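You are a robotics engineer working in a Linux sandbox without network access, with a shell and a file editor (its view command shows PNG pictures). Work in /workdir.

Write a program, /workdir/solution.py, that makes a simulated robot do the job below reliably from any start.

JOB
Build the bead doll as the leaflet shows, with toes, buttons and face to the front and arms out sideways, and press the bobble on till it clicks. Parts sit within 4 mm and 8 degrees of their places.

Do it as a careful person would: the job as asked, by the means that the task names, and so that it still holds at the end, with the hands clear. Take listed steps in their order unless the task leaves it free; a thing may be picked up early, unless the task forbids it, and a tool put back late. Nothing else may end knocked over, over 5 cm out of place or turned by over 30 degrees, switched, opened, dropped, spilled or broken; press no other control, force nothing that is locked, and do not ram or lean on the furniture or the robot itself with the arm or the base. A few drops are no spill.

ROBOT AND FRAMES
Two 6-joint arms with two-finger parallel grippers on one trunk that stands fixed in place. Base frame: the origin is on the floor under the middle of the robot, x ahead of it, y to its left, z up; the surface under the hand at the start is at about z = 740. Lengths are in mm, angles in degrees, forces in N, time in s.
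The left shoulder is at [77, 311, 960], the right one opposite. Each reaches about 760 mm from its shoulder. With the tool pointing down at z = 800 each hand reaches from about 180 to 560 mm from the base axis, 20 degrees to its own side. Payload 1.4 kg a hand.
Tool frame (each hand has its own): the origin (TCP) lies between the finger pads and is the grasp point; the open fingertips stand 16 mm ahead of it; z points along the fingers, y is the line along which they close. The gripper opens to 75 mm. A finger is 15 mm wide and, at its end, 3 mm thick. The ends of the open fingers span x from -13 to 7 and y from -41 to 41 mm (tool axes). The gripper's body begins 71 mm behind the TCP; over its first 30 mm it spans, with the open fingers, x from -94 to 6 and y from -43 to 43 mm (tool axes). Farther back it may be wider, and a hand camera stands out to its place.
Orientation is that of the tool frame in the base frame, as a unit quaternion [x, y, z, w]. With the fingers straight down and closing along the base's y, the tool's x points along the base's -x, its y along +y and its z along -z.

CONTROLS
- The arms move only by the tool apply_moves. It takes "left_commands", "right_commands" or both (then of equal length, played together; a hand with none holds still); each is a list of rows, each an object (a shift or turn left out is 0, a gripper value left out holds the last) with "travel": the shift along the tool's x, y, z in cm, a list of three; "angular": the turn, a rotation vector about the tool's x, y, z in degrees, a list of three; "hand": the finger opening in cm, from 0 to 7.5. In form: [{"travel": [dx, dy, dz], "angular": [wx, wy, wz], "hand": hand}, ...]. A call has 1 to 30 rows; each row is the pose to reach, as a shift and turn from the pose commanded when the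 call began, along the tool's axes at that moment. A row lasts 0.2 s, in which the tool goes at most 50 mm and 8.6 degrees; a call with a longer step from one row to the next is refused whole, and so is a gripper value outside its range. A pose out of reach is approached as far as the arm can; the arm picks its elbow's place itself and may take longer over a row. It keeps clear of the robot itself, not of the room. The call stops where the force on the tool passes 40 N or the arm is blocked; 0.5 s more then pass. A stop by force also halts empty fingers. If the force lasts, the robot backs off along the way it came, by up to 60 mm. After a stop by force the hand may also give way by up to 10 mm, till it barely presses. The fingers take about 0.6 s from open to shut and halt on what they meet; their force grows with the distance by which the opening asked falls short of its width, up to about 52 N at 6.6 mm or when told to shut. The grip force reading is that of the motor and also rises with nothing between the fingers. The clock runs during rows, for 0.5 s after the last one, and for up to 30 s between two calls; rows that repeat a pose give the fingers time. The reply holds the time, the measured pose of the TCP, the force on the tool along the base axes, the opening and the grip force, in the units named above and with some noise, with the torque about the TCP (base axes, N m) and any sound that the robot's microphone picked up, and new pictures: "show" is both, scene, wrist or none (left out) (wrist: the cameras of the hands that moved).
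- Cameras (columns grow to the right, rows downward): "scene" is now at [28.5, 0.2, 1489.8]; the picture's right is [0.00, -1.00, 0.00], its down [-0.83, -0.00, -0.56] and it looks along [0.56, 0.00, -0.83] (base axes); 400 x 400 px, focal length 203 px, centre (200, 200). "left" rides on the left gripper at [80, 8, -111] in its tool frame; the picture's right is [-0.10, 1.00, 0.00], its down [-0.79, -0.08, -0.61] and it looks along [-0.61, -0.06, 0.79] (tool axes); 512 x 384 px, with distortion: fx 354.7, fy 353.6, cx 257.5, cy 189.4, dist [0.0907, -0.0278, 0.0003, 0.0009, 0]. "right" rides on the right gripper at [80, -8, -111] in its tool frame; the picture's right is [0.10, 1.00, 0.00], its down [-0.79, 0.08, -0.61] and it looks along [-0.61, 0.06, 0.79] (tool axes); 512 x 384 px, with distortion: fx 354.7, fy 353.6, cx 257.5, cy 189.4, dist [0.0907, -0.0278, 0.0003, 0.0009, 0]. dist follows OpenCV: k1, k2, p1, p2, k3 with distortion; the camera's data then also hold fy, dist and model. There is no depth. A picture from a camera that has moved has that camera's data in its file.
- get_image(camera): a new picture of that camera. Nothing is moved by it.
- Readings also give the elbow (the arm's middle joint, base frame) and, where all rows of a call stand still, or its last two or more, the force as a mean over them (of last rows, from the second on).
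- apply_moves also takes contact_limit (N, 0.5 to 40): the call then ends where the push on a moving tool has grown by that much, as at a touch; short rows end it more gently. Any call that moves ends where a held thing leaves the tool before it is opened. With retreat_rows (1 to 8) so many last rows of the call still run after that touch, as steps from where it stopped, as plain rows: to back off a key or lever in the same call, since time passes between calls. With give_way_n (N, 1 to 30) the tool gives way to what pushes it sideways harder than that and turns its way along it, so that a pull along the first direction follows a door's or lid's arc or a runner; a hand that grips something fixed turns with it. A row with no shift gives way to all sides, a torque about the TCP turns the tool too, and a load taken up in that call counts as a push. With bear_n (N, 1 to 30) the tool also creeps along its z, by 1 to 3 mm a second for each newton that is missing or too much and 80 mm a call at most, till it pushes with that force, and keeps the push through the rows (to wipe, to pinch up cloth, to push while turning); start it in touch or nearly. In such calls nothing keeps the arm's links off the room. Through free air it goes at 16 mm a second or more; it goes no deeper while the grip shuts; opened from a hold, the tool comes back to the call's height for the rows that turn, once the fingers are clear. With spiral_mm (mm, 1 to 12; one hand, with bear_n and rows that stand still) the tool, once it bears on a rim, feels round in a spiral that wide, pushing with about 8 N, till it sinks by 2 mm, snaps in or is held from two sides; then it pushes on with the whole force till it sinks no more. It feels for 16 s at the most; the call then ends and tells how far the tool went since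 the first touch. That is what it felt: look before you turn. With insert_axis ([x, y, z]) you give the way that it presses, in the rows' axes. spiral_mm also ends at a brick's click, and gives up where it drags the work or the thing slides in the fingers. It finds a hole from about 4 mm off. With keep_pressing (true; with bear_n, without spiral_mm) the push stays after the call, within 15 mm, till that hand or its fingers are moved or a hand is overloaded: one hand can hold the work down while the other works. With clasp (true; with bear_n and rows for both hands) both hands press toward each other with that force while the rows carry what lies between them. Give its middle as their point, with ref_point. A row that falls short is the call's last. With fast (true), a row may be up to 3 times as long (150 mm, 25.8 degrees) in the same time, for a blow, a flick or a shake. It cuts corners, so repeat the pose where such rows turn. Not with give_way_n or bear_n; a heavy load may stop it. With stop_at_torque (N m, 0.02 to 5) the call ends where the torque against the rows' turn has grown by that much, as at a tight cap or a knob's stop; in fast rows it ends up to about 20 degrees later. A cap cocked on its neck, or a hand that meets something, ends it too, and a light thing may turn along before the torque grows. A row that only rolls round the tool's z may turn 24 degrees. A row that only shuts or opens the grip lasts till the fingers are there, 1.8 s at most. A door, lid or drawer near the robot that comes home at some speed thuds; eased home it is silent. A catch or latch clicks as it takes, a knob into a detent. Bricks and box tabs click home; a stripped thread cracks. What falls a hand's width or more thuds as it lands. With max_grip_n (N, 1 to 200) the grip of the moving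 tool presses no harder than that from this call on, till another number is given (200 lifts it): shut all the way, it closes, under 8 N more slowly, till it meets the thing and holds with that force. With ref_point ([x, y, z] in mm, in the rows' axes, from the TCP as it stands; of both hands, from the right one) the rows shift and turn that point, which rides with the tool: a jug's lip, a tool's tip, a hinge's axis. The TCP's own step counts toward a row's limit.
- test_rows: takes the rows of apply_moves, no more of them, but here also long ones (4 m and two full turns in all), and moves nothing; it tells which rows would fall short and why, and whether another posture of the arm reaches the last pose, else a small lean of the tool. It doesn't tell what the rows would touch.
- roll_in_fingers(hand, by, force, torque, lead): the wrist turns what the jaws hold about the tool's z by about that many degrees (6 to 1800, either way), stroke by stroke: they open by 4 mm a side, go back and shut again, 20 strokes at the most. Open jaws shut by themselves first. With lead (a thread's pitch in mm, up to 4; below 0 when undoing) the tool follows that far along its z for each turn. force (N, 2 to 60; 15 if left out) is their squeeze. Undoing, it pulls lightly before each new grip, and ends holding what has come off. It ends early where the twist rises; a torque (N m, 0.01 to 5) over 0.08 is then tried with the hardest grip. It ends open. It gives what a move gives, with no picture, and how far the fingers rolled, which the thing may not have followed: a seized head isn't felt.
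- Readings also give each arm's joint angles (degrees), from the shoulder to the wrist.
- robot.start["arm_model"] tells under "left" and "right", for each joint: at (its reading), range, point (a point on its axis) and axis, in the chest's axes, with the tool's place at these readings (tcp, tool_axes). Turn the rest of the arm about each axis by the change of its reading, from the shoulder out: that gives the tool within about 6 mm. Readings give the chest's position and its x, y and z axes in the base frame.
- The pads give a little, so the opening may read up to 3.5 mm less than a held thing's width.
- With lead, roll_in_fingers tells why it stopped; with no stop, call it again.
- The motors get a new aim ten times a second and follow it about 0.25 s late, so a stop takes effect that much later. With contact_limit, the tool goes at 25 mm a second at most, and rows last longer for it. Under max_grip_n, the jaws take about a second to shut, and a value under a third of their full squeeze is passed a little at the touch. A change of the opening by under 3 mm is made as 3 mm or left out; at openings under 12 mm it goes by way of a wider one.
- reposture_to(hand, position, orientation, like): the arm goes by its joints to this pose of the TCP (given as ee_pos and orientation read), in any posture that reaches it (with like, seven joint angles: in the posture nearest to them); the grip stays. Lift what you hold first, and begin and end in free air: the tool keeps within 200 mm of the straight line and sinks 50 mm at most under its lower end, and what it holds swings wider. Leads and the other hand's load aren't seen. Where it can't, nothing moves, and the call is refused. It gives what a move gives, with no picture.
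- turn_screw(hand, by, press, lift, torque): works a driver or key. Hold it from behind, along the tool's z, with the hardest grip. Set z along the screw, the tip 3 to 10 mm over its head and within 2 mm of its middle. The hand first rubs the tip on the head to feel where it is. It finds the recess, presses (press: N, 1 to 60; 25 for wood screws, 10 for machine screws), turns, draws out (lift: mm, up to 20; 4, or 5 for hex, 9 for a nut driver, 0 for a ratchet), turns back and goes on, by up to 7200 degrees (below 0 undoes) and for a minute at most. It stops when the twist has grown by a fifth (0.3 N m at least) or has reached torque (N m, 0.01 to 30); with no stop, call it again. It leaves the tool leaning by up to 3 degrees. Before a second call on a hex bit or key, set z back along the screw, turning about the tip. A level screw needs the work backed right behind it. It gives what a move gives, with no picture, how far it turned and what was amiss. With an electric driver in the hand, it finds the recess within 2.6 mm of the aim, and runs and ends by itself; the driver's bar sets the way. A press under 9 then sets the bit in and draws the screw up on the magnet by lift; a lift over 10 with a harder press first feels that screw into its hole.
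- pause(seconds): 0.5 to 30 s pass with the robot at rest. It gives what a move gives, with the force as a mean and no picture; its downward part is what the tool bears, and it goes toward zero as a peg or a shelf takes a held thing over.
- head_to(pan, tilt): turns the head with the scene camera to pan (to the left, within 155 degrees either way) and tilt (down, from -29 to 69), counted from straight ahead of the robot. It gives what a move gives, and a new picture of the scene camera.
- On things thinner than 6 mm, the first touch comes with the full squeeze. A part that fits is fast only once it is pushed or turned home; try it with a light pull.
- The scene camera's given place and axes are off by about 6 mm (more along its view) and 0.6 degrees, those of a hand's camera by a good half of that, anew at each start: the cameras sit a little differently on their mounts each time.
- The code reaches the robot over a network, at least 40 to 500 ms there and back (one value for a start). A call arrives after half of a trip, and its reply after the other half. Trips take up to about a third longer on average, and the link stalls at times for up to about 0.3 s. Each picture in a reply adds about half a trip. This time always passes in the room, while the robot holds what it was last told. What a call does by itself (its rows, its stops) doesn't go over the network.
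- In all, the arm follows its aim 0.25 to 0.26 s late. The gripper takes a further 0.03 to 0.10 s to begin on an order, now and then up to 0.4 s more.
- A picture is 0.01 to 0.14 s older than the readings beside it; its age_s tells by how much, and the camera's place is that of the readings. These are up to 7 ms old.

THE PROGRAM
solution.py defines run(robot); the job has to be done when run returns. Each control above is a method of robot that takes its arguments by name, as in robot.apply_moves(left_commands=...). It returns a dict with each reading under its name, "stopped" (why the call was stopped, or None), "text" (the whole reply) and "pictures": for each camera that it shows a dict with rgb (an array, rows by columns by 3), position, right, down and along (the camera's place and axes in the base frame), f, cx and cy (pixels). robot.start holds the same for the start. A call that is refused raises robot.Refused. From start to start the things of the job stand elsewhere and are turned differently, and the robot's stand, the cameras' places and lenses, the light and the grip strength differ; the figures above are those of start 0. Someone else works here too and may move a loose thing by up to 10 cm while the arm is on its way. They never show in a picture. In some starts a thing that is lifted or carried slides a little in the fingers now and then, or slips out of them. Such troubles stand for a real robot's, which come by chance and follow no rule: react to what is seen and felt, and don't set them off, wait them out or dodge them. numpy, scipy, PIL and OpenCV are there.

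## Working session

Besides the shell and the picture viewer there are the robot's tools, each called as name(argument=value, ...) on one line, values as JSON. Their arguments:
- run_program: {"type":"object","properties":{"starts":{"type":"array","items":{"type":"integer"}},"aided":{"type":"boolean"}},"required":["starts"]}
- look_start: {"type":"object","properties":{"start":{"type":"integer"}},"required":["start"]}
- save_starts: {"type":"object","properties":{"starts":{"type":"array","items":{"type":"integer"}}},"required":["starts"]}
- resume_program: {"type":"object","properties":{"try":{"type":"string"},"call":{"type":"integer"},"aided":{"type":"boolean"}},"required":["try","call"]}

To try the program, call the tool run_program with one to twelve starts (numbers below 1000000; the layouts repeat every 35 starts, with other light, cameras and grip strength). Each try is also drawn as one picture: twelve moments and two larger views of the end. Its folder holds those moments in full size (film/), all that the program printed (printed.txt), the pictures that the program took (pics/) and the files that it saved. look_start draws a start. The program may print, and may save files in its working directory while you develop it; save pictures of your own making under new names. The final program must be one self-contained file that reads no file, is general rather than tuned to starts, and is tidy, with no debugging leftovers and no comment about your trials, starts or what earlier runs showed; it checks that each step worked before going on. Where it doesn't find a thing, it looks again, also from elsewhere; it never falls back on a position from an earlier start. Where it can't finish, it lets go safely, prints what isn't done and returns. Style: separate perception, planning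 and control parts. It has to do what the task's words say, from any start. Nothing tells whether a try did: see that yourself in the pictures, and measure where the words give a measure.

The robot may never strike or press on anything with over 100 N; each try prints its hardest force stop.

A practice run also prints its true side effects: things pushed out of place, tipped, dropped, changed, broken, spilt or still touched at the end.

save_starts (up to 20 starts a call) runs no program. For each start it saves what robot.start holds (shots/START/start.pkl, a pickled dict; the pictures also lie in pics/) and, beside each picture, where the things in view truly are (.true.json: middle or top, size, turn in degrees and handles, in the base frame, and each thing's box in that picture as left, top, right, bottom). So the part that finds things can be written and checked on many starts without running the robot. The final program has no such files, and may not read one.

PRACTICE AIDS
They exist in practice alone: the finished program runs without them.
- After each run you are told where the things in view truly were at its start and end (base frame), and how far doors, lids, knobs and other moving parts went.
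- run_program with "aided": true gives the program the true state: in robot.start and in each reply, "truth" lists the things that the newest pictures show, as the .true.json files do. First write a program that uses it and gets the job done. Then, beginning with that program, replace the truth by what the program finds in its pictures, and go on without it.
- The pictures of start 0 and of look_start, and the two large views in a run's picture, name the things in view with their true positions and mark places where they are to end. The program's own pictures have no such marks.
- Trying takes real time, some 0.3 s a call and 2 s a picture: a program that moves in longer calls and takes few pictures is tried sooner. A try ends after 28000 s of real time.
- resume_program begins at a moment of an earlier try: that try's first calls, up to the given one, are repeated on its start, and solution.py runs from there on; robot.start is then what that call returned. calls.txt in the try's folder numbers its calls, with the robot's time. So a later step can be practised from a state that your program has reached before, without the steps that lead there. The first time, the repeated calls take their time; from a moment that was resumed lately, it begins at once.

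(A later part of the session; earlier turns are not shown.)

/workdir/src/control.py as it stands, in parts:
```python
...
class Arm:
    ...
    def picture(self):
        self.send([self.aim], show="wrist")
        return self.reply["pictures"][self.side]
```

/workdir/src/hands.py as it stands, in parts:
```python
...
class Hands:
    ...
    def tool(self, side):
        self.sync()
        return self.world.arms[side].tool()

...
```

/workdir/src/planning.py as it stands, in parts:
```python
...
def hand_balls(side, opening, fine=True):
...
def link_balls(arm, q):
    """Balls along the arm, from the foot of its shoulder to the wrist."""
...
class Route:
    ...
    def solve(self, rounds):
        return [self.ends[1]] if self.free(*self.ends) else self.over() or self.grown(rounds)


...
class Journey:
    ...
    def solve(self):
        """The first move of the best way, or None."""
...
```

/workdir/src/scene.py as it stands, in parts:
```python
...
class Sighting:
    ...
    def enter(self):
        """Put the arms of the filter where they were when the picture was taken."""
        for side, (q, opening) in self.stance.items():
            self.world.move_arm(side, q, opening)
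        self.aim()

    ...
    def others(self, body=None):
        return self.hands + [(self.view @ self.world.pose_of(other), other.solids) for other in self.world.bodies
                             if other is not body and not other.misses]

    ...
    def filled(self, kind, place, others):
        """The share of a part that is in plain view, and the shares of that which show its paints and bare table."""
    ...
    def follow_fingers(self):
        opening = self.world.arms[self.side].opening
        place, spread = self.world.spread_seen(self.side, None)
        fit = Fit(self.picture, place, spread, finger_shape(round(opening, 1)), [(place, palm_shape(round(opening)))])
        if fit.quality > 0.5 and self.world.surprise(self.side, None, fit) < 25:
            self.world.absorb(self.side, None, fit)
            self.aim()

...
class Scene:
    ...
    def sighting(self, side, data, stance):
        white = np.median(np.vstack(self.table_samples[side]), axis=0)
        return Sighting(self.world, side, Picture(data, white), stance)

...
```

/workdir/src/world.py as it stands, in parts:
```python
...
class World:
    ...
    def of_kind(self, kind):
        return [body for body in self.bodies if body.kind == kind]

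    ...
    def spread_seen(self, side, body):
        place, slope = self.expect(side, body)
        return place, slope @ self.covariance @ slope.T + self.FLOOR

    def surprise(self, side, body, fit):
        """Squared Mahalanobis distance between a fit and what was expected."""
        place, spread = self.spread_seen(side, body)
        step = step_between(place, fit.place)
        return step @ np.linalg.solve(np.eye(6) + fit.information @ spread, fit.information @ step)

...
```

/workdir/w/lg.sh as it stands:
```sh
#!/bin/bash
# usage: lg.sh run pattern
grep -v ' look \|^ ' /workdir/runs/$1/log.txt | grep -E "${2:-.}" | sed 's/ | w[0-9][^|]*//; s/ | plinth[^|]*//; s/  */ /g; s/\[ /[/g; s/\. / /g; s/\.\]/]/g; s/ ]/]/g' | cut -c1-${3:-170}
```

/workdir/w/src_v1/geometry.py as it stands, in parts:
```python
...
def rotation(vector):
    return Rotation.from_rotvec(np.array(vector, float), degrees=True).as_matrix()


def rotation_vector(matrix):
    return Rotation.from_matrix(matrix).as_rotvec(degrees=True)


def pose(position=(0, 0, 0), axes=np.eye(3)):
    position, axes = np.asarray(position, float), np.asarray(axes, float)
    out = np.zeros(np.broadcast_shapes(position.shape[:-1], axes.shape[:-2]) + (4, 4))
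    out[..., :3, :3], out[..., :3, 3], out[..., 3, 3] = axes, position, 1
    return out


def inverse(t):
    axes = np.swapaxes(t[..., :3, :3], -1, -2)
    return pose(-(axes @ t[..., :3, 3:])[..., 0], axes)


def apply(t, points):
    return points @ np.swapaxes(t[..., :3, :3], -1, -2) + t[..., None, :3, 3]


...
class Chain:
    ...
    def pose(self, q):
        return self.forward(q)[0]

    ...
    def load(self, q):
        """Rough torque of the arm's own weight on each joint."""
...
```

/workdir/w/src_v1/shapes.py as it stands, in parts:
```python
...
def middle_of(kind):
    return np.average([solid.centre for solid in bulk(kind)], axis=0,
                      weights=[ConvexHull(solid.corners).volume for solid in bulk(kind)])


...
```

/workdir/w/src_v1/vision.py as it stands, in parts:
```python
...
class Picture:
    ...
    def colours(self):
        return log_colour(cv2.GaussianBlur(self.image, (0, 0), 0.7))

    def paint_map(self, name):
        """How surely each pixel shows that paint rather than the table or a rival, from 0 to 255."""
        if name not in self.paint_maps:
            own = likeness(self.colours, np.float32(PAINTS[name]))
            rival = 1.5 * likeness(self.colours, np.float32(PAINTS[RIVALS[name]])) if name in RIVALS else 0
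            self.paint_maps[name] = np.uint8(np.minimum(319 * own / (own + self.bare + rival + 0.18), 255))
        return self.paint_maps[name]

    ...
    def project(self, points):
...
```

run_program(starts=[1,8,20], aided=true)

```text
start 1: the program ran to its end; ended at 2879 s after 1614 calls; force stops 0; side effects: none; picture: runs/026_start1/film.png
truly, at the start (base frame, mm): doll plinth middle [504.0, 31.0, 783.0], turned -101.0 degrees; doll shoe middle [313.0, -101.0, 747.0], turned -42.0 degrees; striped doll stocking middle [269.0, -127.0, 758.0], turned -121.0 degrees; doll shoe middle [376.0, -37.0, 747.0], turned -99.0 degrees; striped doll stocking middle [411.0, 95.0, 758.0], turned -59.0 degrees; doll skirt middle [570.0, 158.0, 827.0], turned 20.0 degrees; doll flounce middle [549.0, -112.0, 747.0], turned -99.0 degrees; doll sash middle [360.0, 63.0, 744.0], turned -166.0 degrees; doll bodice middle [400.0, -208.0, 758.0], turned -180.0 degrees; doll arm middle [554.0, -109.0, 762.0], turned -32.0 degrees; doll arm middle [653.0, 1.0, 780.0], turned 92.0 degrees; doll ruff middle [355.0, 148.0, 744.0], turned 58.0 degrees; doll head middle [422.0, 192.0, 756.0], turned -77.0 degrees; doll wig middle [456.0, 347.0, 757.0], turned 15.0 degrees; doll hat middle [425.0, -115.0, 748.0], turned 45.0 degrees; hat bobble middle [356.0, -125.0, 749.0], turned 129.0 degrees
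truly, at the end (base frame, mm): doll plinth middle [505.0, 31.0, 783.0], turned -101.0 degrees; doll shoe middle [492.0, 18.0, 763.0], turned -101.0 degrees; striped doll stocking middle [502.0, 16.0, 789.0], turned -172.0 degrees; doll shoe middle [498.0, 48.0, 763.0], turned -100.0 degrees; striped doll stocking middle [508.0, 46.0, 789.0], turned -96.0 degrees; doll skirt middle [505.0, 30.0, 894.0], turned 79.0 degrees; doll flounce middle [505.0, 30.0, 854.0], turned -74.0 degrees; doll bodice middle [505.0, 30.0, 888.0], turned -103.0 degrees; doll arm middle [498.0, -3.0, 879.0], turned -101.0 degrees; doll arm middle [512.0, 62.0, 879.0], turned 77.0 degrees; doll ruff middle [505.0, 30.0, 910.0], turned 39.0 degrees; doll wig middle [506.0, 31.0, 937.0], turned -102.0 degrees; doll hat middle [505.0, 30.0, 962.0], turned 105.0 degrees; hat bobble middle [372.0, 70.0, 749.0], turned -90.0 degrees
truly, parts that move: pink kit box lid flap turns from 90 (shut) to 0 (open) degrees: 0 at the start, 0 to 0 on the way, 0 at the end; pink kit box right lid wing turns from 90 (shut) to 0 (open) degrees: 0 at the start, 0 to 0 on the way, 0 at the end; pink kit box lid turns from 90 (shut) to 0 (open) degrees: 0 at the start, 0 to 0 on the way, 0 at the end; pink kit box right back ear turns from 90 (shut) to 0 (open) degrees: 0 at the start, 0 to 0 on the way, 0 at the end; pink kit box back wall turns from 90 (shut) to 0 (open) degrees: -0 at the start, -0 to -0 on the way, -0 at the end
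Giving up: no way was found to move the bobble.
undone ['bobble']

start 8: the program ran to its end; ended at 1938 s after 1078 calls; force stops 0; side effects: none; picture: runs/026_start8/film.png
truly, at the start (base frame, mm): doll plinth middle [510.0, 54.0, 783.0], turned -44.0 degrees; doll shoe middle [471.0, -211.0, 747.0], turned 63.0 degrees; striped doll stocking middle [271.0, 104.0, 758.0], turned -68.0 degrees; doll shoe middle [324.0, -40.0, 747.0], turned -78.0 degrees; striped doll stocking middle [472.0, -161.0, 758.0], turned 55.0 degrees; doll skirt middle [324.0, 289.0, 827.0], turned -144.0 degrees; doll flounce middle [333.0, 103.0, 747.0], turned -172.0 degrees; doll sash middle [436.0, 175.0, 744.0], turned -57.0 degrees; doll bodice middle [402.0, -72.0, 758.0], turned -24.0 degrees; doll arm middle [649.0, 82.0, 780.0], turned -46.0 degrees; doll arm middle [603.0, 130.0, 780.0], turned 134.0 degrees; doll ruff middle [496.0, 381.0, 744.0], turned -1.0 degrees; doll head middle [543.0, -72.0, 756.0], turned 21.0 degrees; doll wig middle [502.0, 296.0, 757.0], turned -81.0 degrees; doll hat middle [655.0, -24.0, 748.0], turned -64.0 degrees; hat bobble middle [520.0, -174.0, 749.0], turned 3.0 degrees
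truly, at the end (base frame, mm): doll plinth middle [510.0, 54.0, 783.0], turned -44.0 degrees; doll skirt middle [510.0, 55.0, 894.0], turned 136.0 degrees; doll flounce middle [510.0, 54.0, 854.0], turned -89.0 degrees; doll sash middle [510.0, 54.0, 866.0], turned -112.0 degrees; doll bodice middle [510.0, 55.0, 888.0], turned -46.0 degrees; doll arm middle [487.0, 79.0, 879.0], turned 132.0 degrees; doll ruff middle [510.0, 55.0, 910.0], turned -92.0 degrees; doll head middle [509.0, 54.0, 931.0], turned -43.0 degrees; doll wig middle [510.0, 55.0, 937.0], turned -44.0 degrees; doll hat middle [510.0, 54.0, 962.0], turned -22.0 degrees; pink kit box right back ear middle [223.0, 517.0, 741.0], turned to 0.0 degrees (shut 90.0, open 0.0); pink kit box right lid wing middle [290.0, 443.0, 741.0], turned to 0.0 degrees (shut 90.0, open 0.0); pink kit box back wall middle [305.0, 575.0, 741.0], turned to -0.0 degrees (shut 90.0, open 0.0); pink kit box lid middle [361.0, 498.0, 741.0], turned to 0.0 degrees (shut 90.0, open 0.0); pink kit box right side middle [165.0, 597.0, 741.0], turned to -0.0 degrees (shut 90.0, open 0.0); pink kit box middle [246.0, 656.0, 741.0], turned -144.0 degrees
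truly, parts that move: pink kit box right lid wing turns from 90 (shut) to 0 (open) degrees: 0 at the start, 0 to 0 on the way, 0 at the end; pink kit box lid flap turns from 90 (shut) to 0 (open) degrees: 0 at the start, 0 to 0 on the way, 0 at the end; pink kit box lid turns from 90 (shut) to 0 (open) degrees: 0 at the start, 0 to 0 on the way, 0 at the end; pink kit box right back ear turns from 90 (shut) to 0 (open) degrees: 0 at the start, 0 to 0 on the way, 0 at the end; pink kit box back wall turns from 90 (shut) to 0 (open) degrees: -0 at the start, -0 to -0 on the way, -0 at the end; pink kit box left lid wing turns from 90 (shut) to 0 (open) degrees: 0 at the start, 0 to 0 on the way, 0 at the end; pink kit box right side turns from 90 (shut) to 0 (open) degrees: -0 at the start, -0 to -0 on the way, -0 at the end
undone []

start 20: the program ran to its end; ended at 1800 s after 1017 calls; force stops 0; side effects: none; picture: runs/026_start20/film.png
truly, at the start (base frame, mm): doll plinth middle [458.0, 32.0, 783.0], turned -68.0 degrees; doll shoe middle [344.0, 86.0, 747.0], turned -60.0 degrees; striped doll stocking middle [335.0, -9.0, 758.0], turned 97.0 degrees; doll shoe middle [400.0, -219.0, 747.0], turned -107.0 degrees; striped doll stocking middle [337.0, 290.0, 758.0], turned 163.0 degrees; doll skirt middle [446.0, 163.0, 827.0], turned -52.0 degrees; doll flounce middle [379.0, -148.0, 747.0], turned 49.0 degrees; doll sash middle [228.0, 103.0, 744.0], turned 15.0 degrees; doll bodice middle [516.0, -108.0, 758.0], turned -79.0 degrees; doll arm middle [590.0, 5.0, 748.0], turned 72.0 degrees; doll arm middle [559.0, 173.0, 780.0], turned 115.0 degrees; doll ruff middle [319.0, 209.0, 744.0], turned -37.0 degrees; doll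 head middle [242.0, 179.0, 756.0], turned 166.0 degrees; doll wig middle [404.0, 330.0, 757.0], turned -118.0 degrees; doll hat middle [595.0, -76.0, 748.0], turned -52.0 degrees; hat bobble middle [539.0, -178.0, 749.0], turned -73.0 degrees
truly, at the end (base frame, mm): doll plinth middle [458.0, 32.0, 783.0], turned -68.0 degrees; doll skirt middle [457.0, 32.0, 894.0], turned -68.0 degrees; doll flounce middle [458.0, 32.0, 854.0], turned 51.0 degrees; doll bodice middle [457.0, 32.0, 888.0], turned -69.0 degrees; doll arm middle [470.0, 1.0, 879.0], turned -64.0 degrees; doll arm middle [445.0, 63.0, 879.0], turned 111.0 degrees; doll ruff middle [458.0, 32.0, 910.0], turned -47.0 degrees; doll head middle [458.0, 32.0, 931.0], turned -67.0 degrees; doll wig middle [458.0, 33.0, 937.0], turned -68.0 degrees; doll hat middle [457.0, 32.0, 962.0], turned 1.0 degrees; hat bobble middle [457.0, 32.0, 981.0], turned -42.0 degrees; pink kit box right lid wing middle [239.0, 443.0, 741.0], turned to 0.0 degrees (shut 90.0, open 0.0); pink kit box right back ear middle [173.0, 517.0, 741.0], turned to 0.0 degrees (shut 90.0, open 0.0); pink kit box lid middle [310.0, 498.0, 741.0], turned to 0.0 degrees (shut 90.0, open 0.0); pink kit box back wall middle [254.0, 575.0, 741.0], turned to -0.0 degrees (shut 90.0, open 0.0); pink kit box lid flap middle [363.0, 425.0, 741.0], turned to 0.0 degrees (shut 90.0, open 0.0)
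truly, parts that move: pink kit box right lid wing turns from 90 (shut) to 0 (open) degrees: 0 at the start, 0 to 0 on the way, 0 at the end; pink kit box lid flap turns from 90 (shut) to 0 (open) degrees: 0 at the start, 0 to 0 on the way, 0 at the end; pink kit box right back ear turns from 90 (shut) to 0 (open) degrees: 0 at the start, 0 to 0 on the way, 0 at the end; pink kit box lid turns from 90 (shut) to 0 (open) degrees: 0 at the start, 0 to 0 on the way, 0 at the end; pink kit box back wall turns from 90 (shut) to 0 (open) degrees: -0 at the start, -0 to -0 on the way, -0 at the end
undone []
```

```bash
cd /workdir; for r in 026_start1 026_start8 026_start20; do echo == $r; w/lg.sh $r '=====|trouble|END|search|held up|pressed|handed' 130 | awk '{ if ($2=="=====") printf "%s%s ", $1,$3; else print }' | uniq -f1 | head -24; done
```

```text
== 026_start1
[34]shoe [98] trouble the shoe is not as it was
[99] search {'shoe': 1} [array([310 , -101.3, 746.7])]
[207] trouble the shoe does not go onto its peg
[222] trouble the left arm was stopped: out of reach
[368]stocking [491]skirt [559]flounce [656]sash [713]bodice [774]arm [774]arm [774]arm [774]arm [831] handed over arm est [297.3 -19.8 1085.8] y-65.3 t53.6 | true [314.0, -20.0, 1079.0] y-67 t52
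[855]arm [915]ruff [979]head [1043]wig [1096]hat [1151]bobble [1178] trouble the left arm was stopped: stopped in row 8 (left hand): the held thing left the tool; the commanded pose is now the
[1178] trouble the bobble has slipped out of the fingers
[1178] search {'bobble': 1} [array([358.1, -130 , 749.1])]
[1366] trouble the bobble does not go onto its peg
[1613] trouble no way was found to move the bobble
[1614] END cpu 249 wall 4952 pics 359
== 026_start8
[34]shoe [220]stocking [335]skirt [393]flounce [458]sash [515]bodice [570]arm [570]arm [570]arm [570]arm [624] handed over arm est [291.7 24.9 901.3] y-51.6 t11.2 | true [295.0, 19.0, 889.0] y-53 t11
[660]arm [714]ruff [765]head [810] held up head est [514.3 52.5 954.5] y-43.6 t0.1 | true [512 54 972] y-45 t6
[821]wig [837] trouble the wig is not as it was
[841] search {'wig': 1} [array([506.2, 296.5, 755.7])]
[858] trouble the wig is not as it was
[862] search {'wig': 1} [array([506.3, 296.5, 755.7])]
[970]hat [1012]bobble [1061] pressed bobble est [509.5 55.4 972.4] y46.2 t0.7 | true [510 55 973] y51 t1
[1073]None [1078] END cpu 153 wall 2657 pics 262
== 026_start20
[34]shoe [167] trouble the left arm was stopped: out of reach
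[172] trouble the left arm was stopped: out of reach
[206]stocking [319]skirt [372]flounce [425]sash [482]bodice [544]arm [544]arm [544]arm [544]arm [605] handed over arm est [326.6 -16 929.4] y2.4 t65.2 | true [337.0, -8.0, 928.0] y-11 t64
[633]arm [684]ruff [742]head [800]wig [812] trouble the wig is not as it was
[818] search {'wig': 1} [array([406.6, 328.6, 755.8])]
[876]hat [930]bobble [947] trouble the bobble is not as it was
[951] search {'bobble': 1} [array([538.4, -177.5, 749.1])]
[1003] pressed bobble est [456.4 31.5 972.1] y32.7 t0.4 | true [458 33 973] y-42 t1
[1012]None [1017] END cpu 156 wall 2586 pics 246
```

View /workdir/runs/026_start20/film.png

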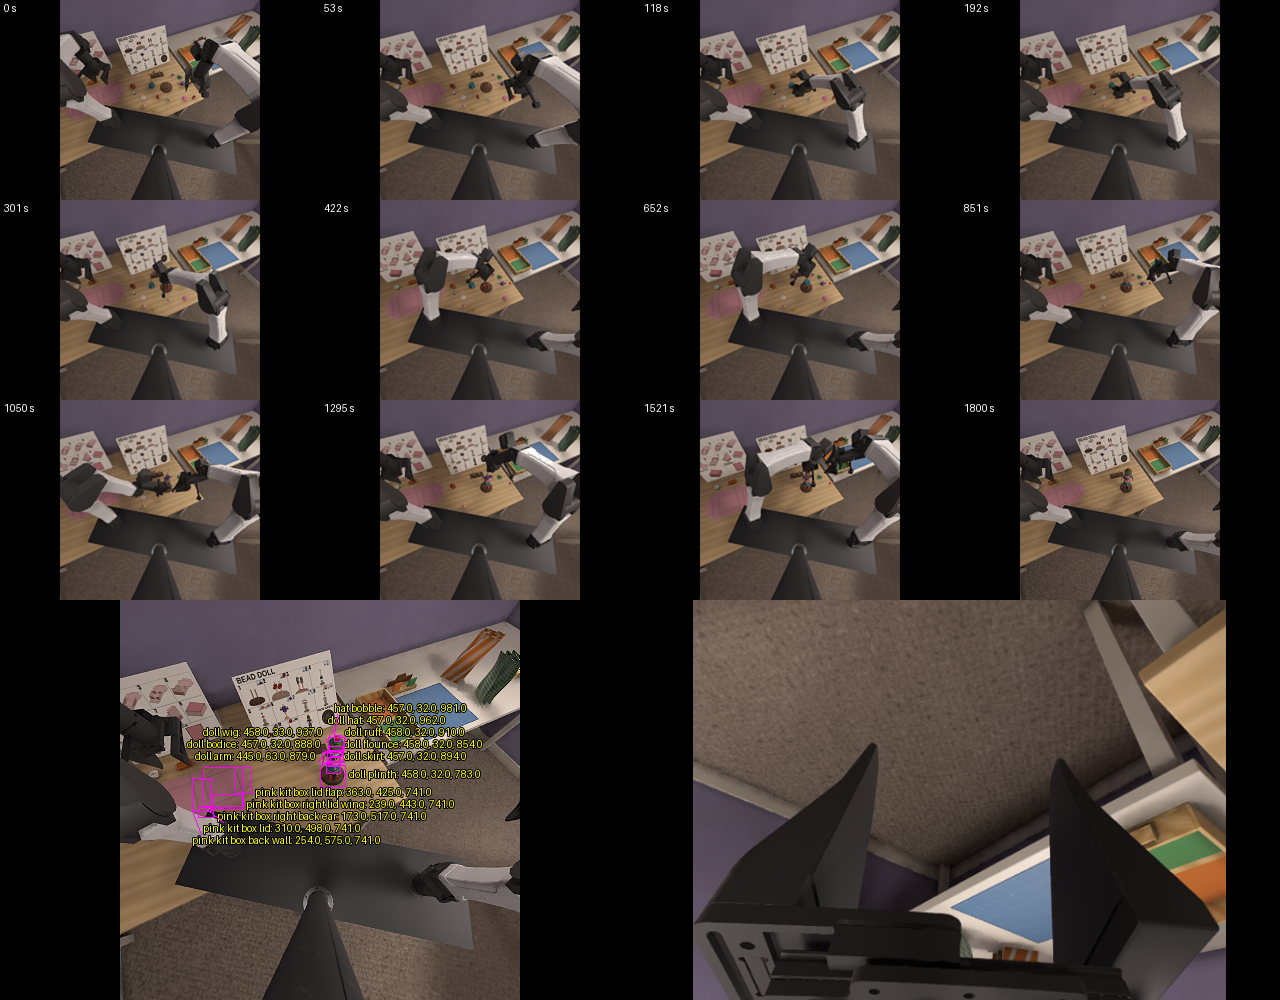

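```bash
cd /workdir; w/lg.sh 026_start1 . 150 | awk -F'[][]' '($2>=92 && $2<=235)|| ($2>=1151 && $2<1420)' | cut -c1-150 | sed 's/ est / /; s/| true/|/' | head -64
```

```text
[98] trouble the shoe is not as it was
[99] search {'shoe': 1} [array([310 , -101.3, 746.7])]
[104] found shoe [352.2 -59.8 740] y-44.6 t0.0 | [357.7 -57.3 740] y-45 t0
[104] plan shoe [352.2 -59.8 740] y-44.6 t0.0 | [357.7 -57.3 740] y-45 t0 | left w39.8 h-45p40>h-101p40 cost 3.6 drop 0.0 to [496.9 14.9 756]
[119] before closing shoe [352.5 -59.8 740.1] y-45.6 t0.1 | [357.7 -57.3 740] y-45 t0
[121] closed shoe [352.7 -60.4 740] y-48.2 t0.1 | [357.7 -57.3 740] y-45 t0
[121] plan shoe [352.7 -60.4 740] y-48.2 t0.1 | [357.7 -57.3 740] y-45 t0| left w39.8 h-45p40>h-98p40 cost 2.3 drop 0.0 to [496.9 14.7 756]
[125] lifted shoe [353.8 -59.3 774.8] y-48.1 t2.2 | [357.7 -56.3 774] y-45 t1
[125] plan shoe [353.8 -59.3 774.8] y-48.1 t2.2 | [357.7 -56.3 774] y-45 t1| left w39.8 h-45p41>h-98p39 cost 2.3 drop 0.0 to [496.9 14.7 756]
[127] hover shoe [498.1 16 844.1] y-100.1 t1.1 | [503.4 19 843] y-96 t2
[142] aligned shoe [496.7 14.6 826.9] y-100.9 t0.4 | [501.4 16.7 829] y-98 t3
[147] entered shoe [497.5 14.5 823.3] y-100.5 t0.4 | [502.4 17.7 823] y-98 t3
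[159] aligned shoe [497.1 14.9 827.8] y-100.3 t0.4 | [502.4 16.7 828] y-98 t3
[163] entered shoe [498.5 14 825] y-100.7 t0.2 | [504.4 16.7 824] y-98 t3
[170] aligned shoe [495.8 13.5 826.5] y-101.1 t0.8 | [501.4 16.7 828] y-98 t3
[174] entered shoe [497.4 12.1 825.1] y-100.9 t0.8 | [502.4 14.5 825] y-99 t2
[179] aligned shoe [498.3 14.5 828.4] y-101.0 t0.6 | [502.4 15.5 828] y-99 t2
[183] entered shoe [500.3 13.2 826.5] y-100.7 t1.0 | [505.4 16.7 825] y-98 t3
[191] aligned shoe [495.9 15.2 827] y-100.2 t0.3 | [502.4 17.7 826] y-98 t3
[196] entered shoe [496.6 15.7 824.3] y-100.3 t0.4 | [502.4 18.7 823] y-98 t3
[202] aligned shoe [496.1 12.9 827.1] y-100.4 t0.7 | [503.4 17.7 829] y-98 t3
[206] entered shoe [496 12.7 822.8] y-100.7 t0.6 | [500.4 14.5 822] y-99 t2
[207] trouble the shoe does not go onto its peg
[207] plan shoe [495.6 12.5 828.8] y-100.7 t0.6 | [500.4 14.5 822] y-99 t2| left w39.8 h-99p38>h-99p38 cost 4.9 drop 0.0 to [496.5 14.2 756.1
[213] lifted shoe [498.4 12.3 866.1] y-100.0 t1.2 | [503.4 14.7 865] y-98 t2
[213] plan shoe [498.4 12.3 866.1] y-100.0 t1.2 | [503.4 14.7 865] y-98 t2| left w39.8 h-99p38>h-99p37 cost 4.9 drop 0.0 to [496.6 14.1 756.1
[216] hover shoe [496.4 14.2 850.8] y-100.4 t0.4 | [501.4 17.5 850] y-99 t3
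[222] trouble the left arm was stopped: out of reach
[222] plan shoe [497.2 13.8 837.9] y-100.8 t0.3 | [502.4 16.5 850] y-99 t3| left w39.8 h-100p37>h-99p37 cost 8.1 drop 0.0 to [496.6 14.3 756.
[227] lifted shoe [497.3 14.2 871.3] y-100.7 t0.2 | [502.4 16.5 870] y-99 t3
[227] plan shoe [497.3 14.2 871.3] y-100.7 t0.2 | [502.4 16.5 870] y-99 t3| left w39.8 h-100p37>h-99p37 cost 8.1 drop 0.0 to [496.6 14.3 756.
[230] hover shoe [493 16.1 844.8] y-100.7 t0.7 | [498.4 18.5 844] y-99 t3
[1151] released hat [499.6 28.8 954.5] y59.3 t0.1 | [504 31 954] y106 t0
[1151] ===== bobble cpu 158 wall 2901 pics 266 mem 263
[1153] checked bodice [500.1 28.9 870.8] y-101.9 t0.7 | [504 30 870] y-102 t0
[1153] checked arm [505.8 55 890.7] y76.7 t3.7 | [509.1 54.7 891.4] y77 t5
[1153] checked shoe [504 44.4 756.3] y-98.9 t0.9 | [507.4 46.4 756] y-100 t0
[1153] checked shoe [497.7 14.9 756.3] y-100.6 t1.2 | [501.3 16.2 756] y-101 t0
[1153] checked arm [494.4 2.8 890.6] y-101.8 t4.2 | [498.6 5.3 891.4] y-101 t5
[1155] checked wig [499.8 30.1 921] y-101.7 t0.3 | [505 31 920] y-101 t0
[1155] checked hat [499.6 29.5 954.5] y59.3 t0.4 | [504 31 954] y106 t0
[1155] checked head [499.5 29.7 915.1] y-100.5 t0.6 | [504 31 914] y-101 t0
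[1155] plan bobble [351.9 -126.6 739.9] y-0.0 t0.0 | left w19.4 h-70p40>h-20p40 cost 2.4 drop 0.0 to [499.4 29.7 971.3]
[1170] before closing bobble [351.9 -126.6 739.9] y-0.0 t0.0 | [356 -125 740] y129 t0
[1172] closed bobble [352.6 -126.4 739.9] y-0.0 t0.0 | [356 -125 740] y129 t0
[1172] plan bobble [352.6 -126.4 739.9] y-0.0 t0.0 | [356 -125 740] y129 t0| left w19.4 h-70p39>h-20p39 cost 1.8 drop 0.0 to [499.5 29.8 971.
[1176] lifted bobble [352.8 -125.5 775.4] y0.3 t0.9 | [357 -124 775] y130 t1
[1176] plan bobble [352.8 -125.5 775.4] y0.3 t0.9 | [357 -124 775] y130 t1| left w19.4 h-69p39>h-30p39 cost 1.7 drop 0.0 to [499.5 29.8 971.3
[1178] trouble the left arm was stopped: stopped in row 8 (left hand): the held thing left the tool; the commanded pose is now the measured one
[1178] trouble the bobble has slipped out of the fingers
[1178] search {'bobble': 1} [array([358.1, -130 , 749.1])]
[1184] found bobble [372.2 -136.1 747.5] y30.1 t84.4 | [371 -141 740] y143 t0
[1184] plan bobble [372.2 -136.1 747.5] y30.1 t84.4 | [371 -141 740] y143 t0 | right w19.4 h48p24>h77p23 cost 11.9 drop 0.0 to [367 78.8 748.
[1206] before closing bobble [371.4 -136.2 748.1] y30.9 t84.2 | [371 -141 740] y143 t0
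[1208] closed bobble [371.8 -136.1 747.7] y28.9 t82.1 | [371 -141 740] y143 t0
[1208] plan bobble [371.8 -136.1 747.7] y28.9 t82.1 | [371 -141 740] y143 t0| right w19.4 h48p24>h78p25 cost 11.4 drop 0.0 to [367 78.8 748.6
[1212] lifted bobble [371.2 -136.5 783.3] y28.7 t83.3 | [371 -141 775] y143 t2
[1212] plan bobble [371.2 -136.5 783.3] y28.7 t83.3 | [371 -141 775] y143 t2| right w19.4 h48p25>h79p25 cost 11.4 drop 0.0 to [367 78.8 748.6
[1214] hover bobble [361.9 79.4 784.8] y60.2 t83.4 | [365 73 777] y176 t1
[1231] lowered bobble [366.5 78.7 750.7] y60.1 t83.0 | [371 72 745] y175 t1
[1238] released bobble [367.4 77.5 747.6] y61.1 t83.3 | [371 71 740] y175 t0
[1243] plan bobble [367.7 77.9 747.3] y61.3 t83.8 | [371 71 740] y175 t0 | left w19.4 h-102p6>h9p90 cost 2.8 drop 0.0 to [498.7 28.9 971.2]
[1258] before closing bobble [367.8 77.9 747.1] y62.2 t83.1 | [371 71 740] y175 t0
[1260] closed bobble [368 77.5 747.2] y62.6 t82.9 | [371 71 740] y176 t0
```

```bash
cd /workdir/runs; sed -n '222p' 026_start1/moves.txt | cut -c1-300; sed -n '167p;172p' 026_start20/moves.txt | cut -c1-300; sed -n '166,167p' 026_start20/calls.txt | cut -c1-200; awk -F'[][]' '($2>=800 && $2<=818)||($2>=938 && $2<=951)' 026_start20/log.txt | cut -c1-135;  awk -F'[][]' '($2>=821 && $2<=841)' 026_start8/log.txt | cut -c1-135; grep -E '^\[1(5|6)[0-9]\] (plan|hover)' 026_start20/log.txt | cut -c1-200
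```

```text
222 reposture_to left 0 {'hand': 'left', 'position': [493.9, 17.3, 858.8], 'orientation': [0.728, 0.602, -0.243, 0.219], 'like': [25.9, 50.9, 0.0, 61.5, 54.1, 53.8, -70.5]} [493.9, 17.5, 859.3] [0.3, 0.2, -0.3] 39.7 27.1 None {}
167 reposture_to left 0 {'hand': 'left', 'position': [441.9, 168.5, 944.7], 'orientation': [0.63, 0.688, -0.267, 0.241], 'like': [7.8, 24.8, 0.0, 85.4, 63.1, 48.3, -74.7]} [443.2, 168.6, 945.4] [0.4, 0.5, 0.2] 75.0 0.1 None {}
172 reposture_to left 0 {'hand': 'left', 'position': [442.2, 162.8, 943.2], 'orientation': [0.637, 0.681, -0.269, 0.241], 'like': [8.4, 25.4, 0.0, 85.1, 63.1, 48.1, -75.2]} [443.3, 161.7, 944.4] [0.3, -0.3, 0.2] 75.0 0.1 None {}
166 306.7 s apply_moves
167 307.5 s reposture_to
[800]    look left bodi.75 ruff.60 head.48 arm.68 arm.77 
[800] checked head est [457.4  32.2 915. ] y-66.8 t0.3 | true [458.  31. 915.] y-67 t0 | plinth est [457.7  32.6] y-67.5 true [458.0, 3
[800] ===== wig cpu 128 wall 1917 pics 189 mem 271
[800] plan wig est [403.1 330.5 739.8] y-118.1 t0.1 | true [404. 330. 740.] y-118 t0 | left w45.8 h-28p40>h23p40 cost 2.7 drop 0.0 to [
[802]    look left skir.64 hat.88 bodi.72 plin.44 flou.82 sash.61 shoe.65 stoc.90 rest.76 arm.62 
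[805]    look left skir.84 hat.81 wig.74 plin.54 shoe.82 stoc.87 rest.71 
[808]    look left skir.86 hat.88 wig.50 plin.51 shoe.76 stoc.92 rest.65 
[812]    look left plin.49 stoc.93 rest.68 MISS wig
[812] trouble  the wig is not as it was
[818] search  {'wig': 1} [array([406.6, 328.6, 755.8])]
[939]    look right bobb.88 
[942]    look right bobb.79 
[947]    look right  MISS bobble
[947] trouble  the bobble is not as it was
[951] search  {'bobble': 1} [array([ 538.4, -177.5,  749.1])]
[821]    look right skir.79 wig.94 bodi.94 ruff.70 head.76 arm.78 arm.81 
[821] checked head est [510.4  55.4 914.9] y-43.3 t0.3 | true [509.  55. 915.] y-43 t0 | plinth est [511.3  55.4] y-43.7 true [510.0, 5
[821] ===== wig cpu 117 wall 1891 pics 196 mem 266
[821] plan wig est [502.2 295.8 739.8] y-81.0 t0.1 | true [502. 296. 740.] y-81 t0 | left w45.8 h-11p50>h26p50 cost 3.1 drop 0.0 to [51
[824]    look left hat.88 rest.70 
[827]    look left hat.83 wig.56 rest.69 
[830]    look left hat.82 wig.45 rest.64 
[837]    look left hat.64 rest.58 MISS wig
[837] trouble  the wig is not as it was
[841] search  {'wig': 1} [array([506.2, 296.5, 755.7])]
[159] plan shoe est [ 408.8 -221.7  740.3] y-106.1 t0.4 | true [ 409.1 -220.6  740. ] y-106 t0 | w19.3 inhand [ 6.3  0.1 17.4] | right w20.4 h-38p45>h0p44 cost 2.3 drop 0.0 to [451.7  45.7 756. ]
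[163] plan shoe est [ 407.6 -222.6  774.4] y-106.1 t1.2 | true [ 408.1 -221.6  774. ] y-106 t0 | w19.3 inhand [ 6.  -0.2 17.5] | right w20.4 h-38p45>h0p44 cost 2.6 drop 0.0 to [451.7  45.7 756. ]
[165] hover shoe est [448.7  43.7 844.1] y-68.1 t0.9 | true [448.7  44.7 843. ] y-67 t2 | plinth est [457.2  31.5] y-68.1 true [458.0, 32.0] y-68 t0 | w19.3 inhand [ 6.  -0.2 17.3]
[167] plan shoe est [448.7  43.7 844.1] y-68.1 t0.9 | true [448.7  44.7 843. ] y-67 t2 | w19.3 inhand [ 6.  -0.2 17.3] | right w20.4 h1p43>h1p43 cost 5.6 drop 0.0 to [451.6  45.4 756. ]
```

```bash
cd /workdir/runs; sed -n '220,221p' 026_start1/moves.txt | cut -c1-300; sed -n '166p;171p' 026_start20/moves.txt | cut -c1-400; cd ..; python - <<'E'
import cv2,numpy as np,glob
fs=['026_start20/z/0808','026_start20/z/0812','026_start20/z/0947','026_start8/z/0837']
cv2.imwrite('w/a.png',np.hstack([cv2.imread(f'runs/{f}.png') for f in fs]))
E
sed -n '/^class Fit/,$p' src/vision.py
```

```text
220 apply_moves left 6 {} [494.4, 17.4, 859.5] [-0.5, 0.3, -1.8] 39.7 26.6 None {"left joints allow a turn about the tool's z of": [40.0, -10.0]}
221 apply_moves left 5 {} [493.9, 17.3, 858.8] [0.3, 1.1, 1.2] 39.7 26.8 None {'left hand out of reach, approached as far as the arm can': 'row 3 (row 3: the arm would meet the other arm; short by 4.0 mm and 0.0 degrees)', "left joints allow a turn about the tool's z of": [40.0, 0.0]}
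166 apply_moves left 21 {} [441.9, 168.5, 944.7] [-2.9, 0.0, -0.5] 75.0 0.0 None {'left hand out of reach, approached as far as the arm can': 'row 17 (row 17: the arm would meet the other arm; short by 10.0 mm and 2.0 degrees)', "left joints allow a turn about the tool's z of": [40.0, 0.0]}
171 apply_moves left 21 {} [442.2, 162.8, 943.2] [-3.7, -1.3, -1.4] 75.0 0.0 None {'left hand out of reach, approached as far as the arm can': 'row 17 (row 17: the arm would meet the other arm; short by 4.0 mm and 1.0 degrees)', "left joints allow a turn about the tool's z of": [40.0, 0.0]}
class Fit:
    """A shape fitted to a picture, from an expected pose and the covariance of a step from it."""

    def __init__(self, picture, expected, spread, solids, others=()):
        self.place, self.quality, self.count = expected, 0.0, 0
        outline = Outline(picture, expected, solids, others)
        if len(outline) < 8:
            return
        flow = picture.flow(expected, outline.points.mean(0)[None])[0]
        drift = flow @ spread @ flow.T
        step = np.zeros(6)
        if np.trace(drift) > 2:
            step = spread @ flow.T @ np.linalg.solve(drift + np.eye(2), outline.best_shift(picture, drift))
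        for reach in (5, 3, 2):
            self.place = nudged(expected, step)
            outline = Outline(picture, self.place, solids, others)
            if len(outline) < 8:
                return
            targets, trust = outline.edges(picture, reach)
            for _ in range(3):
                miss = ((targets - picture.project(apply(self.place, outline.points))) * outline.normals).sum(1)
                slope = np.einsum("ni,nij->nj", outline.normals, picture.flow(self.place, outline.points))
                weight = trust / (1 + (miss / (0.3 * reach)) ** 2) / (0.45 * reach) ** 2
                self.weigh(slope, miss, weight)
                step = spread @ np.linalg.solve(self.information @ spread + np.eye(6), self.pull + self.information @ step)
                self.linearised, self.place = self.place, nudged(expected, step)
        self.outline, self.count = outline, len(outline)
        self.agreement = trust * (np.abs(miss) < 1.2)
        self.quality = float(self.agreement.mean())

    def weigh(self, slope, miss, weight):
        """Normal equations of the step, allowing for edges that all lie a little too far in or out."""
        common = weight @ slope
        share = 1 / (weight.sum() + 0.35 ** -2)
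        self.information = slope.T @ (slope * weight[:, None]) - share * np.outer(common, common)
        self.pull = (weight * miss) @ slope - share * common * (weight @ miss)
```

View /workdir/w/a.png

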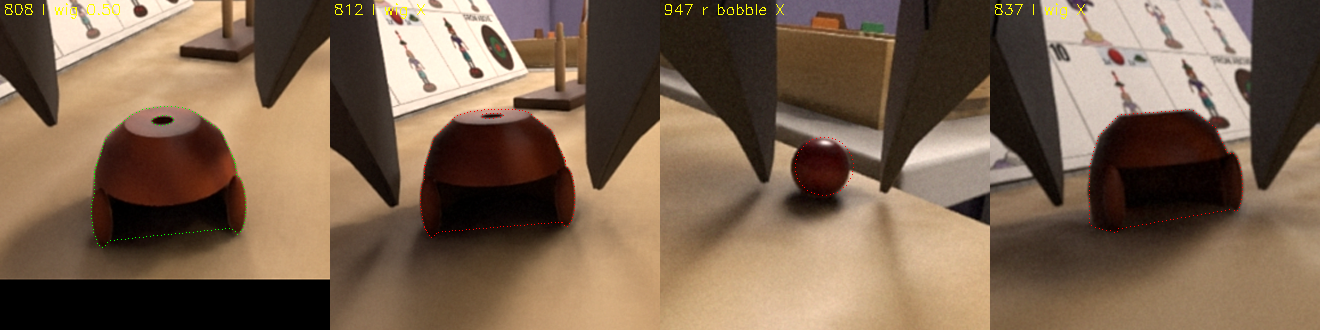

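```bash
cd /workdir; sed -n '1,/^class Fit/p' src/vision.py | sed -n '8,200p'
```

```text
CONTRAST = np.array([[0.3, 0.3, 0.3], [1, -1, 0], [0.5, 0.5, -1]], np.float32).T


def table_colour(rgb):
    """Samples of the bare table top in a picture: the white balance for all paints."""
    samples = cv2.blur(rgb.astype(np.float32), (5, 5))[::6, ::6].reshape(-1, 3) + 1
    red, blue = np.log(samples[:, 0] / samples[:, 1]), np.log(samples[:, 2] / samples[:, 1])
    return samples[(red > 0.08) & (red < 0.42) & (blue < -0.15) & (blue > -0.55) & (samples[:, 1] > 55)]


def log_colour(colour):
    """How magenta, how warm and how bright a colour is. Shade is warm from the table, which is taken out."""
    colour = np.maximum(colour, 0) + np.float32(0.03)
    red, green, blue = np.moveaxis(np.log(colour), -1, 0)
    bright = np.log(colour.mean(-1))
    return np.stack([(red + blue) / 2 - green, (red - blue) / 2 + 0.14 * bright, bright], -1)


def likeness(colour, paint):
    magenta, warm, bright = ((colour[..., k] - paint[..., k]) / paint[..., k + 3] for k in range(3))
    return np.exp(-0.25 * (magenta ** 2 + warm ** 2 + np.maximum(bright, -0.6 * bright) ** 2))


def sample(image, pixels):
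    flat = np.asarray(pixels, np.float32).reshape(-1, pixels.shape[-2], 2)
    values = cv2.remap(image, flat, None, cv2.INTER_LINEAR, borderMode=cv2.BORDER_REPLICATE)
    return values.reshape(pixels.shape[:-1] + image.shape[2:])


class Picture:
    def __init__(self, data, white):
        self.rgb = data["rgb"]
        self.image = cv2.GaussianBlur(self.rgb.astype(np.float32), (0, 0), 0.6) / np.float32(white)
        self.focal = np.array([data["f"], data.get("fy", data["f"])])
        self.centre = np.array([data["cx"], data["cy"]])
        self.distortion = np.array(data.get("dist", np.zeros(5)), float)
        self.size = np.array(self.rgb.shape[1::-1])
        self.paint_maps = {}

    @cached_property
    def colours(self):
        return log_colour(cv2.GaussianBlur(self.image, (0, 0), 0.7))

    def paint_map(self, name):
        """How surely each pixel shows that paint rather than the table or a rival, from 0 to 255."""
        if name not in self.paint_maps:
            own = likeness(self.colours, np.float32(PAINTS[name]))
            rival = 1.5 * likeness(self.colours, np.float32(PAINTS[RIVALS[name]])) if name in RIVALS else 0
            self.paint_maps[name] = np.uint8(np.minimum(319 * own / (own + self.bare + rival + 0.18), 255))
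        return self.paint_maps[name]

    @cached_property
    def bare(self):
        return likeness(self.colours, PAINT_TABLE[-1])

    def project(self, points):
        depth = np.maximum(points[..., 2], 1)
        x, y = points[..., 0] / depth, points[..., 1] / depth
        r = np.minimum(x * x + y * y, 1.6)
        k1, k2, p1, p2, _ = self.distortion
        gain = 1 + k1 * r + k2 * r * r
        return np.stack([x * gain + 2 * p1 * x * y + p2 * (r + 2 * x * x),
                         y * gain + p1 * (r + 2 * y * y) + 2 * p2 * x * y], -1) * self.focal + self.centre

    def rays(self, pixels):
        matrix = np.array([[self.focal[0], 0, self.centre[0]], [0, self.focal[1], self.centre[1]], [0, 0, 1]])
        flat = cv2.undistortPoints(np.asarray(pixels, float).reshape(-1, 1, 2), matrix, self.distortion)[:, 0]
        return unit(np.c_[flat, np.ones(len(flat))])

    def holds(self, pixels, border=3):
        return ((pixels > border) & (pixels < self.size - 1 - border)).all(-1)

    def flow(self, place, points):
        """Pixel motion of a shape's points for each of the six parts of a step of its pose."""
        seen = apply(place, points)
        lens = np.zeros((len(points), 2, 3))
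        lens[:, 0, 0] = lens[:, 1, 1] = 1
        lens[:, :, 2] = -seen[:, :2] / seen[:, 2:]
        lens = lens @ place[:3, :3] * (self.focal[0] / seen[:, 2, None, None])
        return np.concatenate([lens, -np.radians(lens @ skew(points))], -1)


def cast(shapes, rays):
    """For each ray: the distance to the first solid, the number of its shape, and its paint."""
    nearest, owner, paint = np.full(len(rays), np.inf), np.full(len(rays), -1), np.full(len(rays), -1)
    middle = unit(rays.sum(0))
    spread = np.arccos(np.clip((rays @ middle).min(), -1, 1))
    for number, (place, solids) in enumerate(shapes):
        origin, local, towards = -place[:3, 3] @ place[:3, :3], rays @ place[:3, :3], middle @ place[:3, :3]
        for solid in solids:
            offset = solid.centre - origin
            distance = np.sqrt(offset @ offset)
            if distance > solid.radius and (np.arccos(min(1.0, offset @ towards / distance))
                                            > spread + np.arcsin(solid.radius / distance)):
                continue
            found = solid.hit(origin, local)
            closer = found < nearest
            nearest[closer], owner[closer], paint[closer] = found[closer], number, solid.paint
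    return nearest, owner, paint


class Outline:
    """Points on the visible edges of a shape, with the outward normal and the paint of each."""

    def __init__(self, picture, place, solids, others=()):
        rows = [np.zeros((0, 7))]
        for number, solid in enumerate(solids):
            seen = apply(place, solid.corners)
            pixels = picture.project(seen)
            if seen[:, 2].min() < 15 or not picture.holds(pixels, -150).any():
                continue
            a = cv2.convexHull((seen[:, :2] / seen[:, 2:]).astype(np.float32) * 350, returnPoints=False).ravel()
            b = np.roll(a, -1)
            side = pixels[b] - pixels[a]
            length = np.linalg.norm(side, axis=1) + 1e-9
            along = np.r_[0, np.cumsum(length)]
            if along[-1] < 9:
                continue
            count = int(np.clip(along[-1] / 3, 6, 200))
            at = (np.arange(count) + 0.5) * along[-1] / count
            i = np.searchsorted(along, at) - 1
            share = (at - along[i]) / length[i]
            share = (share * seen[a[i], 2] / (share * seen[a[i], 2] + (1 - share) * seen[b[i], 2]))[:, None]
            rows.append(np.c_[solid.corners[a[i]] * (1 - share) + solid.corners[b[i]] * share,
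                              side[i, 1] / length[i], -side[i, 0] / length[i],
                              np.full(count, solid.paint), np.full(count, number)])
        rows = np.vstack(rows)
        seen = apply(place, rows[:, :3])
        pixels = picture.project(seen)
        keep = picture.holds(pixels)
        if keep.any():
            rays = picture.rays(pixels[keep] + np.array([-0.6, 0.5, 2.0])[:, None, None] * rows[keep, 3:5])
            found, owner, paint = (v.reshape(3, -1) for v in cast([(place, solids), *others], rays))
            distance, own = np.linalg.norm(seen[keep], axis=1), rows[keep, 5]
            keep[keep] = ((owner[0] == 0) & (paint[0] == own) & (paint[1] != own) & (np.abs(found[0] - distance) < 12)
                          & (found[1] > distance - 4) & ((owner[2] == 0) | (found[2] > distance - 4)))
        self.points, self.normals, self.pixels = rows[keep, :3], rows[keep, 3:5], pixels[keep]
        self.paints, self.solids = rows[keep, 5:].astype(int).T

    def __len__(self):
        return len(self.points)

    def best_shift(self, picture, spread):
        """The shift in the picture, with the given covariance, that lays the outline best on its paints."""
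        reach = np.minimum(3.5 * np.sqrt(np.diag(spread)), 90)
        pitch = max(1.0, reach.max() / 20)
        shifts = np.stack(np.meshgrid(*[np.arange(-(r // pitch), r // pitch + 1) * pitch for r in reach]), -1)
        shifts = shifts.reshape(-1, 2)
        score, thin = np.zeros(len(shifts)), slice(None, None, len(self) // 150 + 1)
        pixels, normals, paints = self.pixels[thin], self.normals[thin] * (1 + pitch / 2), self.paints[thin]
        for paint in set(paints):
            mine, paint_map = paints == paint, picture.paint_map(PAINT_NAMES[paint])
            for sign in (-1, 1):
                score -= sign / 255 * sample(paint_map, shifts[:, None] + (pixels + sign * normals)[mine]).sum(1)
        far = (shifts @ np.linalg.inv(spread + np.eye(2)) * shifts).sum(1)
        return shifts[np.argmax(score / len(pixels) - 0.006 * far)]

    def edges(self, picture, reach):
        """The edge in the picture next to each point, sought along its normal, and how far it is trusted."""
        steps = np.arange(-2 * reach - 5, 2 * reach + 6) / 2
        line = self.pixels[:, None] + steps[:, None] * self.normals[:, None]
        tangent = (self.normals[:, ::-1] * [1, -1])[:, None]
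        profile = sum(sample(picture.image, line + k * tangent) for k in (-1, 0, 1)) / 3
        steps = steps[5:-5]

        def around(*offsets):
            return sum(profile[:, 5 + k:5 + k + len(steps)] for k in offsets) / len(offsets)

        strength = np.linalg.norm((around(1, 2) - around(-1, -2)) @ CONTRAST, axis=-1)
        inner, outer = (likeness(log_colour(around(3 * s, 4 * s)), PAINT_TABLE[self.paints, None]) for s in (-1, 1))
        peak = np.zeros(strength.shape, bool)
        peak[:, 1:-1] = (strength[:, 1:-1] >= strength[:, :-2]) & (strength[:, 1:-1] > strength[:, 2:])
        score = (peak * np.sqrt(strength) * (inner + 0.03) / (inner + outer + 0.06) * (inner + 0.15)
                 * np.exp(-0.5 * (steps / reach) ** 2))
        i, k = np.arange(len(self)), np.clip(score.argmax(1), 1, len(steps) - 2)
        before, top, after = strength[i, k - 1], strength[i, k], strength[i, k + 1]
        offset = steps[k] + 0.25 * np.clip((before - after) / np.minimum(before - 2 * top + after, -1e-6), -1, 1)
        trust = (score[i, k] > 0) * top ** 2 / (top ** 2 + 0.06 ** 2) * np.clip(inner[i, k] * 4, 0, 1)
        return self.pixels + offset[:, None] * self.normals, trust


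class Fit:
```

```bash
cd /workdir/w; ls ../runs/026_start20/pics | head -4; cat > d1.py <<'E'
from armdbg import *
import json,glob
def near(run,n,side):
    for l in open(f'/workdir/runs/{run}/moves.txt').readlines()[:n][::-1]:
        if l.split()[2]==side and 'show' in l: return int(l.split()[0])
def qof(W,run,side,pos):
    best=None
    for f in glob.glob(f'/workdir/runs/{run}/pics/*_{side}.json'):
        d=json.load(open(f)); T=pose(d['position'],rotation(rotation_vector(np.c_[d['right'],d['down'],d['along']])))@inverse(W.arms[side].nominal_mount)
        e=np.linalg.norm(T[:3,3]-pos)
        if best is None or e<best[0]: best=(e,W.arms[side].chain.solve(T)[0])
    return best
for run,n,ql in (('026_start20',166,[7.8,24.8,85.4,63.1,48.3,-74.7]),('026_start1',221,[25.9,50.9,61.5,54.1,53.8,-70.5])):
    W=dev.U(open(glob.glob(f'/workdir/runs/{run}/state_34*')[0],'rb')).load().world
    l=open(f'/workdir/runs/{run}/moves.txt').readlines()[near(run,n,'right')-1]; e,qr=qof(W,run,'right',eval(l[l.index('['):l.index(']')+1])); print(e,qr)
    S={}
    for s,q,w in (('left',np.array(ql),75 if n==166 else 40),('right',qr,20 if n==166 else 75)):
        A=W.arms[s]; h=hand_balls(s,w,False); L,r=link_balls(A,q); S[s]=np.vstack([apply(A.tool(q),h[:,:3]),L]),np.r_[h[:,3],r]
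    d=cdist(S['left'][0],S['right'][0])-S['left'][1][:,None]-S['right'][1]
    print([(round(d.ravel()[k]),*map(int,np.unravel_index(k,d.shape))) for k in d.argsort(None)[:5]],len(h))
E
python d1.py
```

```text
000_left.json
000_left.png
000_right.json
000_right.png
0.15664776621349355 [ 48.8  38.1  86.3  24.  120.8  41.1]
[(57, 11, 16), (57, 11, 18), (58, 13, 18), (61, 12, 18), (62, 14, 18)] 19
0.3668780829604747 [ 56.   21.5  97.4  32.5 125.3  44.5]
[(35, 31, 18), (38, 30, 18), (47, 32, 18), (47, 17, 13), (51, 17, 11)] 19
```

```bash
cd /workdir/w; cat > d1.py <<'E'
from armdbg import *
import json,glob
run='026_start20'
B=dev.U(open(glob.glob(f'/workdir/runs/{run}/state_930*')[0],'rb')).load(); W=B.world
k=sum('show' in l for l in open(f'/workdir/runs/{run}/moves.txt').readlines()[:947])
f=sorted(glob.glob(f'/workdir/runs/{run}/pics/*_right.json')); f=[x for x in f if int(x.split('/')[-1][:3])==k] or print(k,f[-12:]); f=f[0]
d=json.load(open(f)); d['rgb']=cv2.imread(f[:-4]+'png')[...,::-1]
T=pose(d['position'],rotation(rotation_vector(np.c_[d['right'],d['down'],d['along']])))@inverse(W.arms['right'].nominal_mount); q=W.arms['right'].chain.solve(T)[0]
S=B.scene.sighting('right',d,{'right':(q,37.),'left':(B.hands.parking['left'],75.)}); S.enter(); S.follow_fingers(); b=W.of_kind('bobble')[0]
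pl,sp=W.spread_seen('right',b); fit=Fit(S.picture,pl,sp,b.solids,S.others(b)); print(fit.count,fit.quality,S.filled('bobble',fit.place,S.others(b)),W.surprise('right',b,fit))
c=np.int32(S.picture.project(apply(fit.place,middle_of('bobble')[None])[0])); 
for dy in (-14,-7,0,7,14): print(S.picture.rgb[c[1]+dy,c[0]],S.picture.colours[c[1]+dy,c[0]].round(2).tolist(),S.picture.paint_map('red')[c[1]+dy,c[0]])
E
python d1.py
```

```text
228 ['/workdir/runs/026_start20/pics/942_right.json', '/workdir/runs/026_start20/pics/947_right.json', '/workdir/runs/026_start20/pics/951_right.json', '/workdir/runs/026_start20/pics/955_right.json', '/workdir/runs/026_start20/pics/960_right.json', '/workdir/runs/026_start20/pics/962_right.json', '/workdir/runs/026_start20/pics/970_right.json', '/workdir/runs/026_start20/pics/986_right.json', '/workdir/runs/026_start20/pics/991_right.json', '/workdir/runs/026_start20/pics/993_right.json', '/workdir/runs/026_start20/pics/995_right.json', '/workdir/runs/026_start20/pics/997_right.json']Traceback (most recent call last):
  File "/workdir/w/d1.py", line 6, in <module>
    f=sorted(glob.glob(f'/workdir/runs/{run}/pics/*_right.json')); f=[x for x in f if int(x.split('/')[-1][:3])==k] or print(k,f[-12:]); f=f[0]
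                                                                                                                                           ~^^^
TypeError: 'NoneType' object is not subscriptable
```

```bash
cd /workdir/w; sed -i "s/^k=sum.*/k=947/" d1.py; python d1.py
```

```text
Traceback (most recent call last):
  File "/workdir/w/d1.py", line 10, in <module>
    pl,sp=W.spread_seen('right',b); fit=Fit(S.picture,pl,sp,b.solids,S.others(b)); print(fit.count,fit.quality,S.filled('bobble',fit.place,S.others(b)),W.surprise('right',b,fit))
                                                                                                                                                        ~~~~~~~~~~^^^^^^^^^^^^^^^
  File "/workdir/src/world.py", line 234, in surprise
    return step @ np.linalg.solve(np.eye(6) + fit.information @ spread, fit.information @ step)
                                              ^^^^^^^^^^^^^^^
AttributeError: 'Fit' object has no attribute 'information'
```

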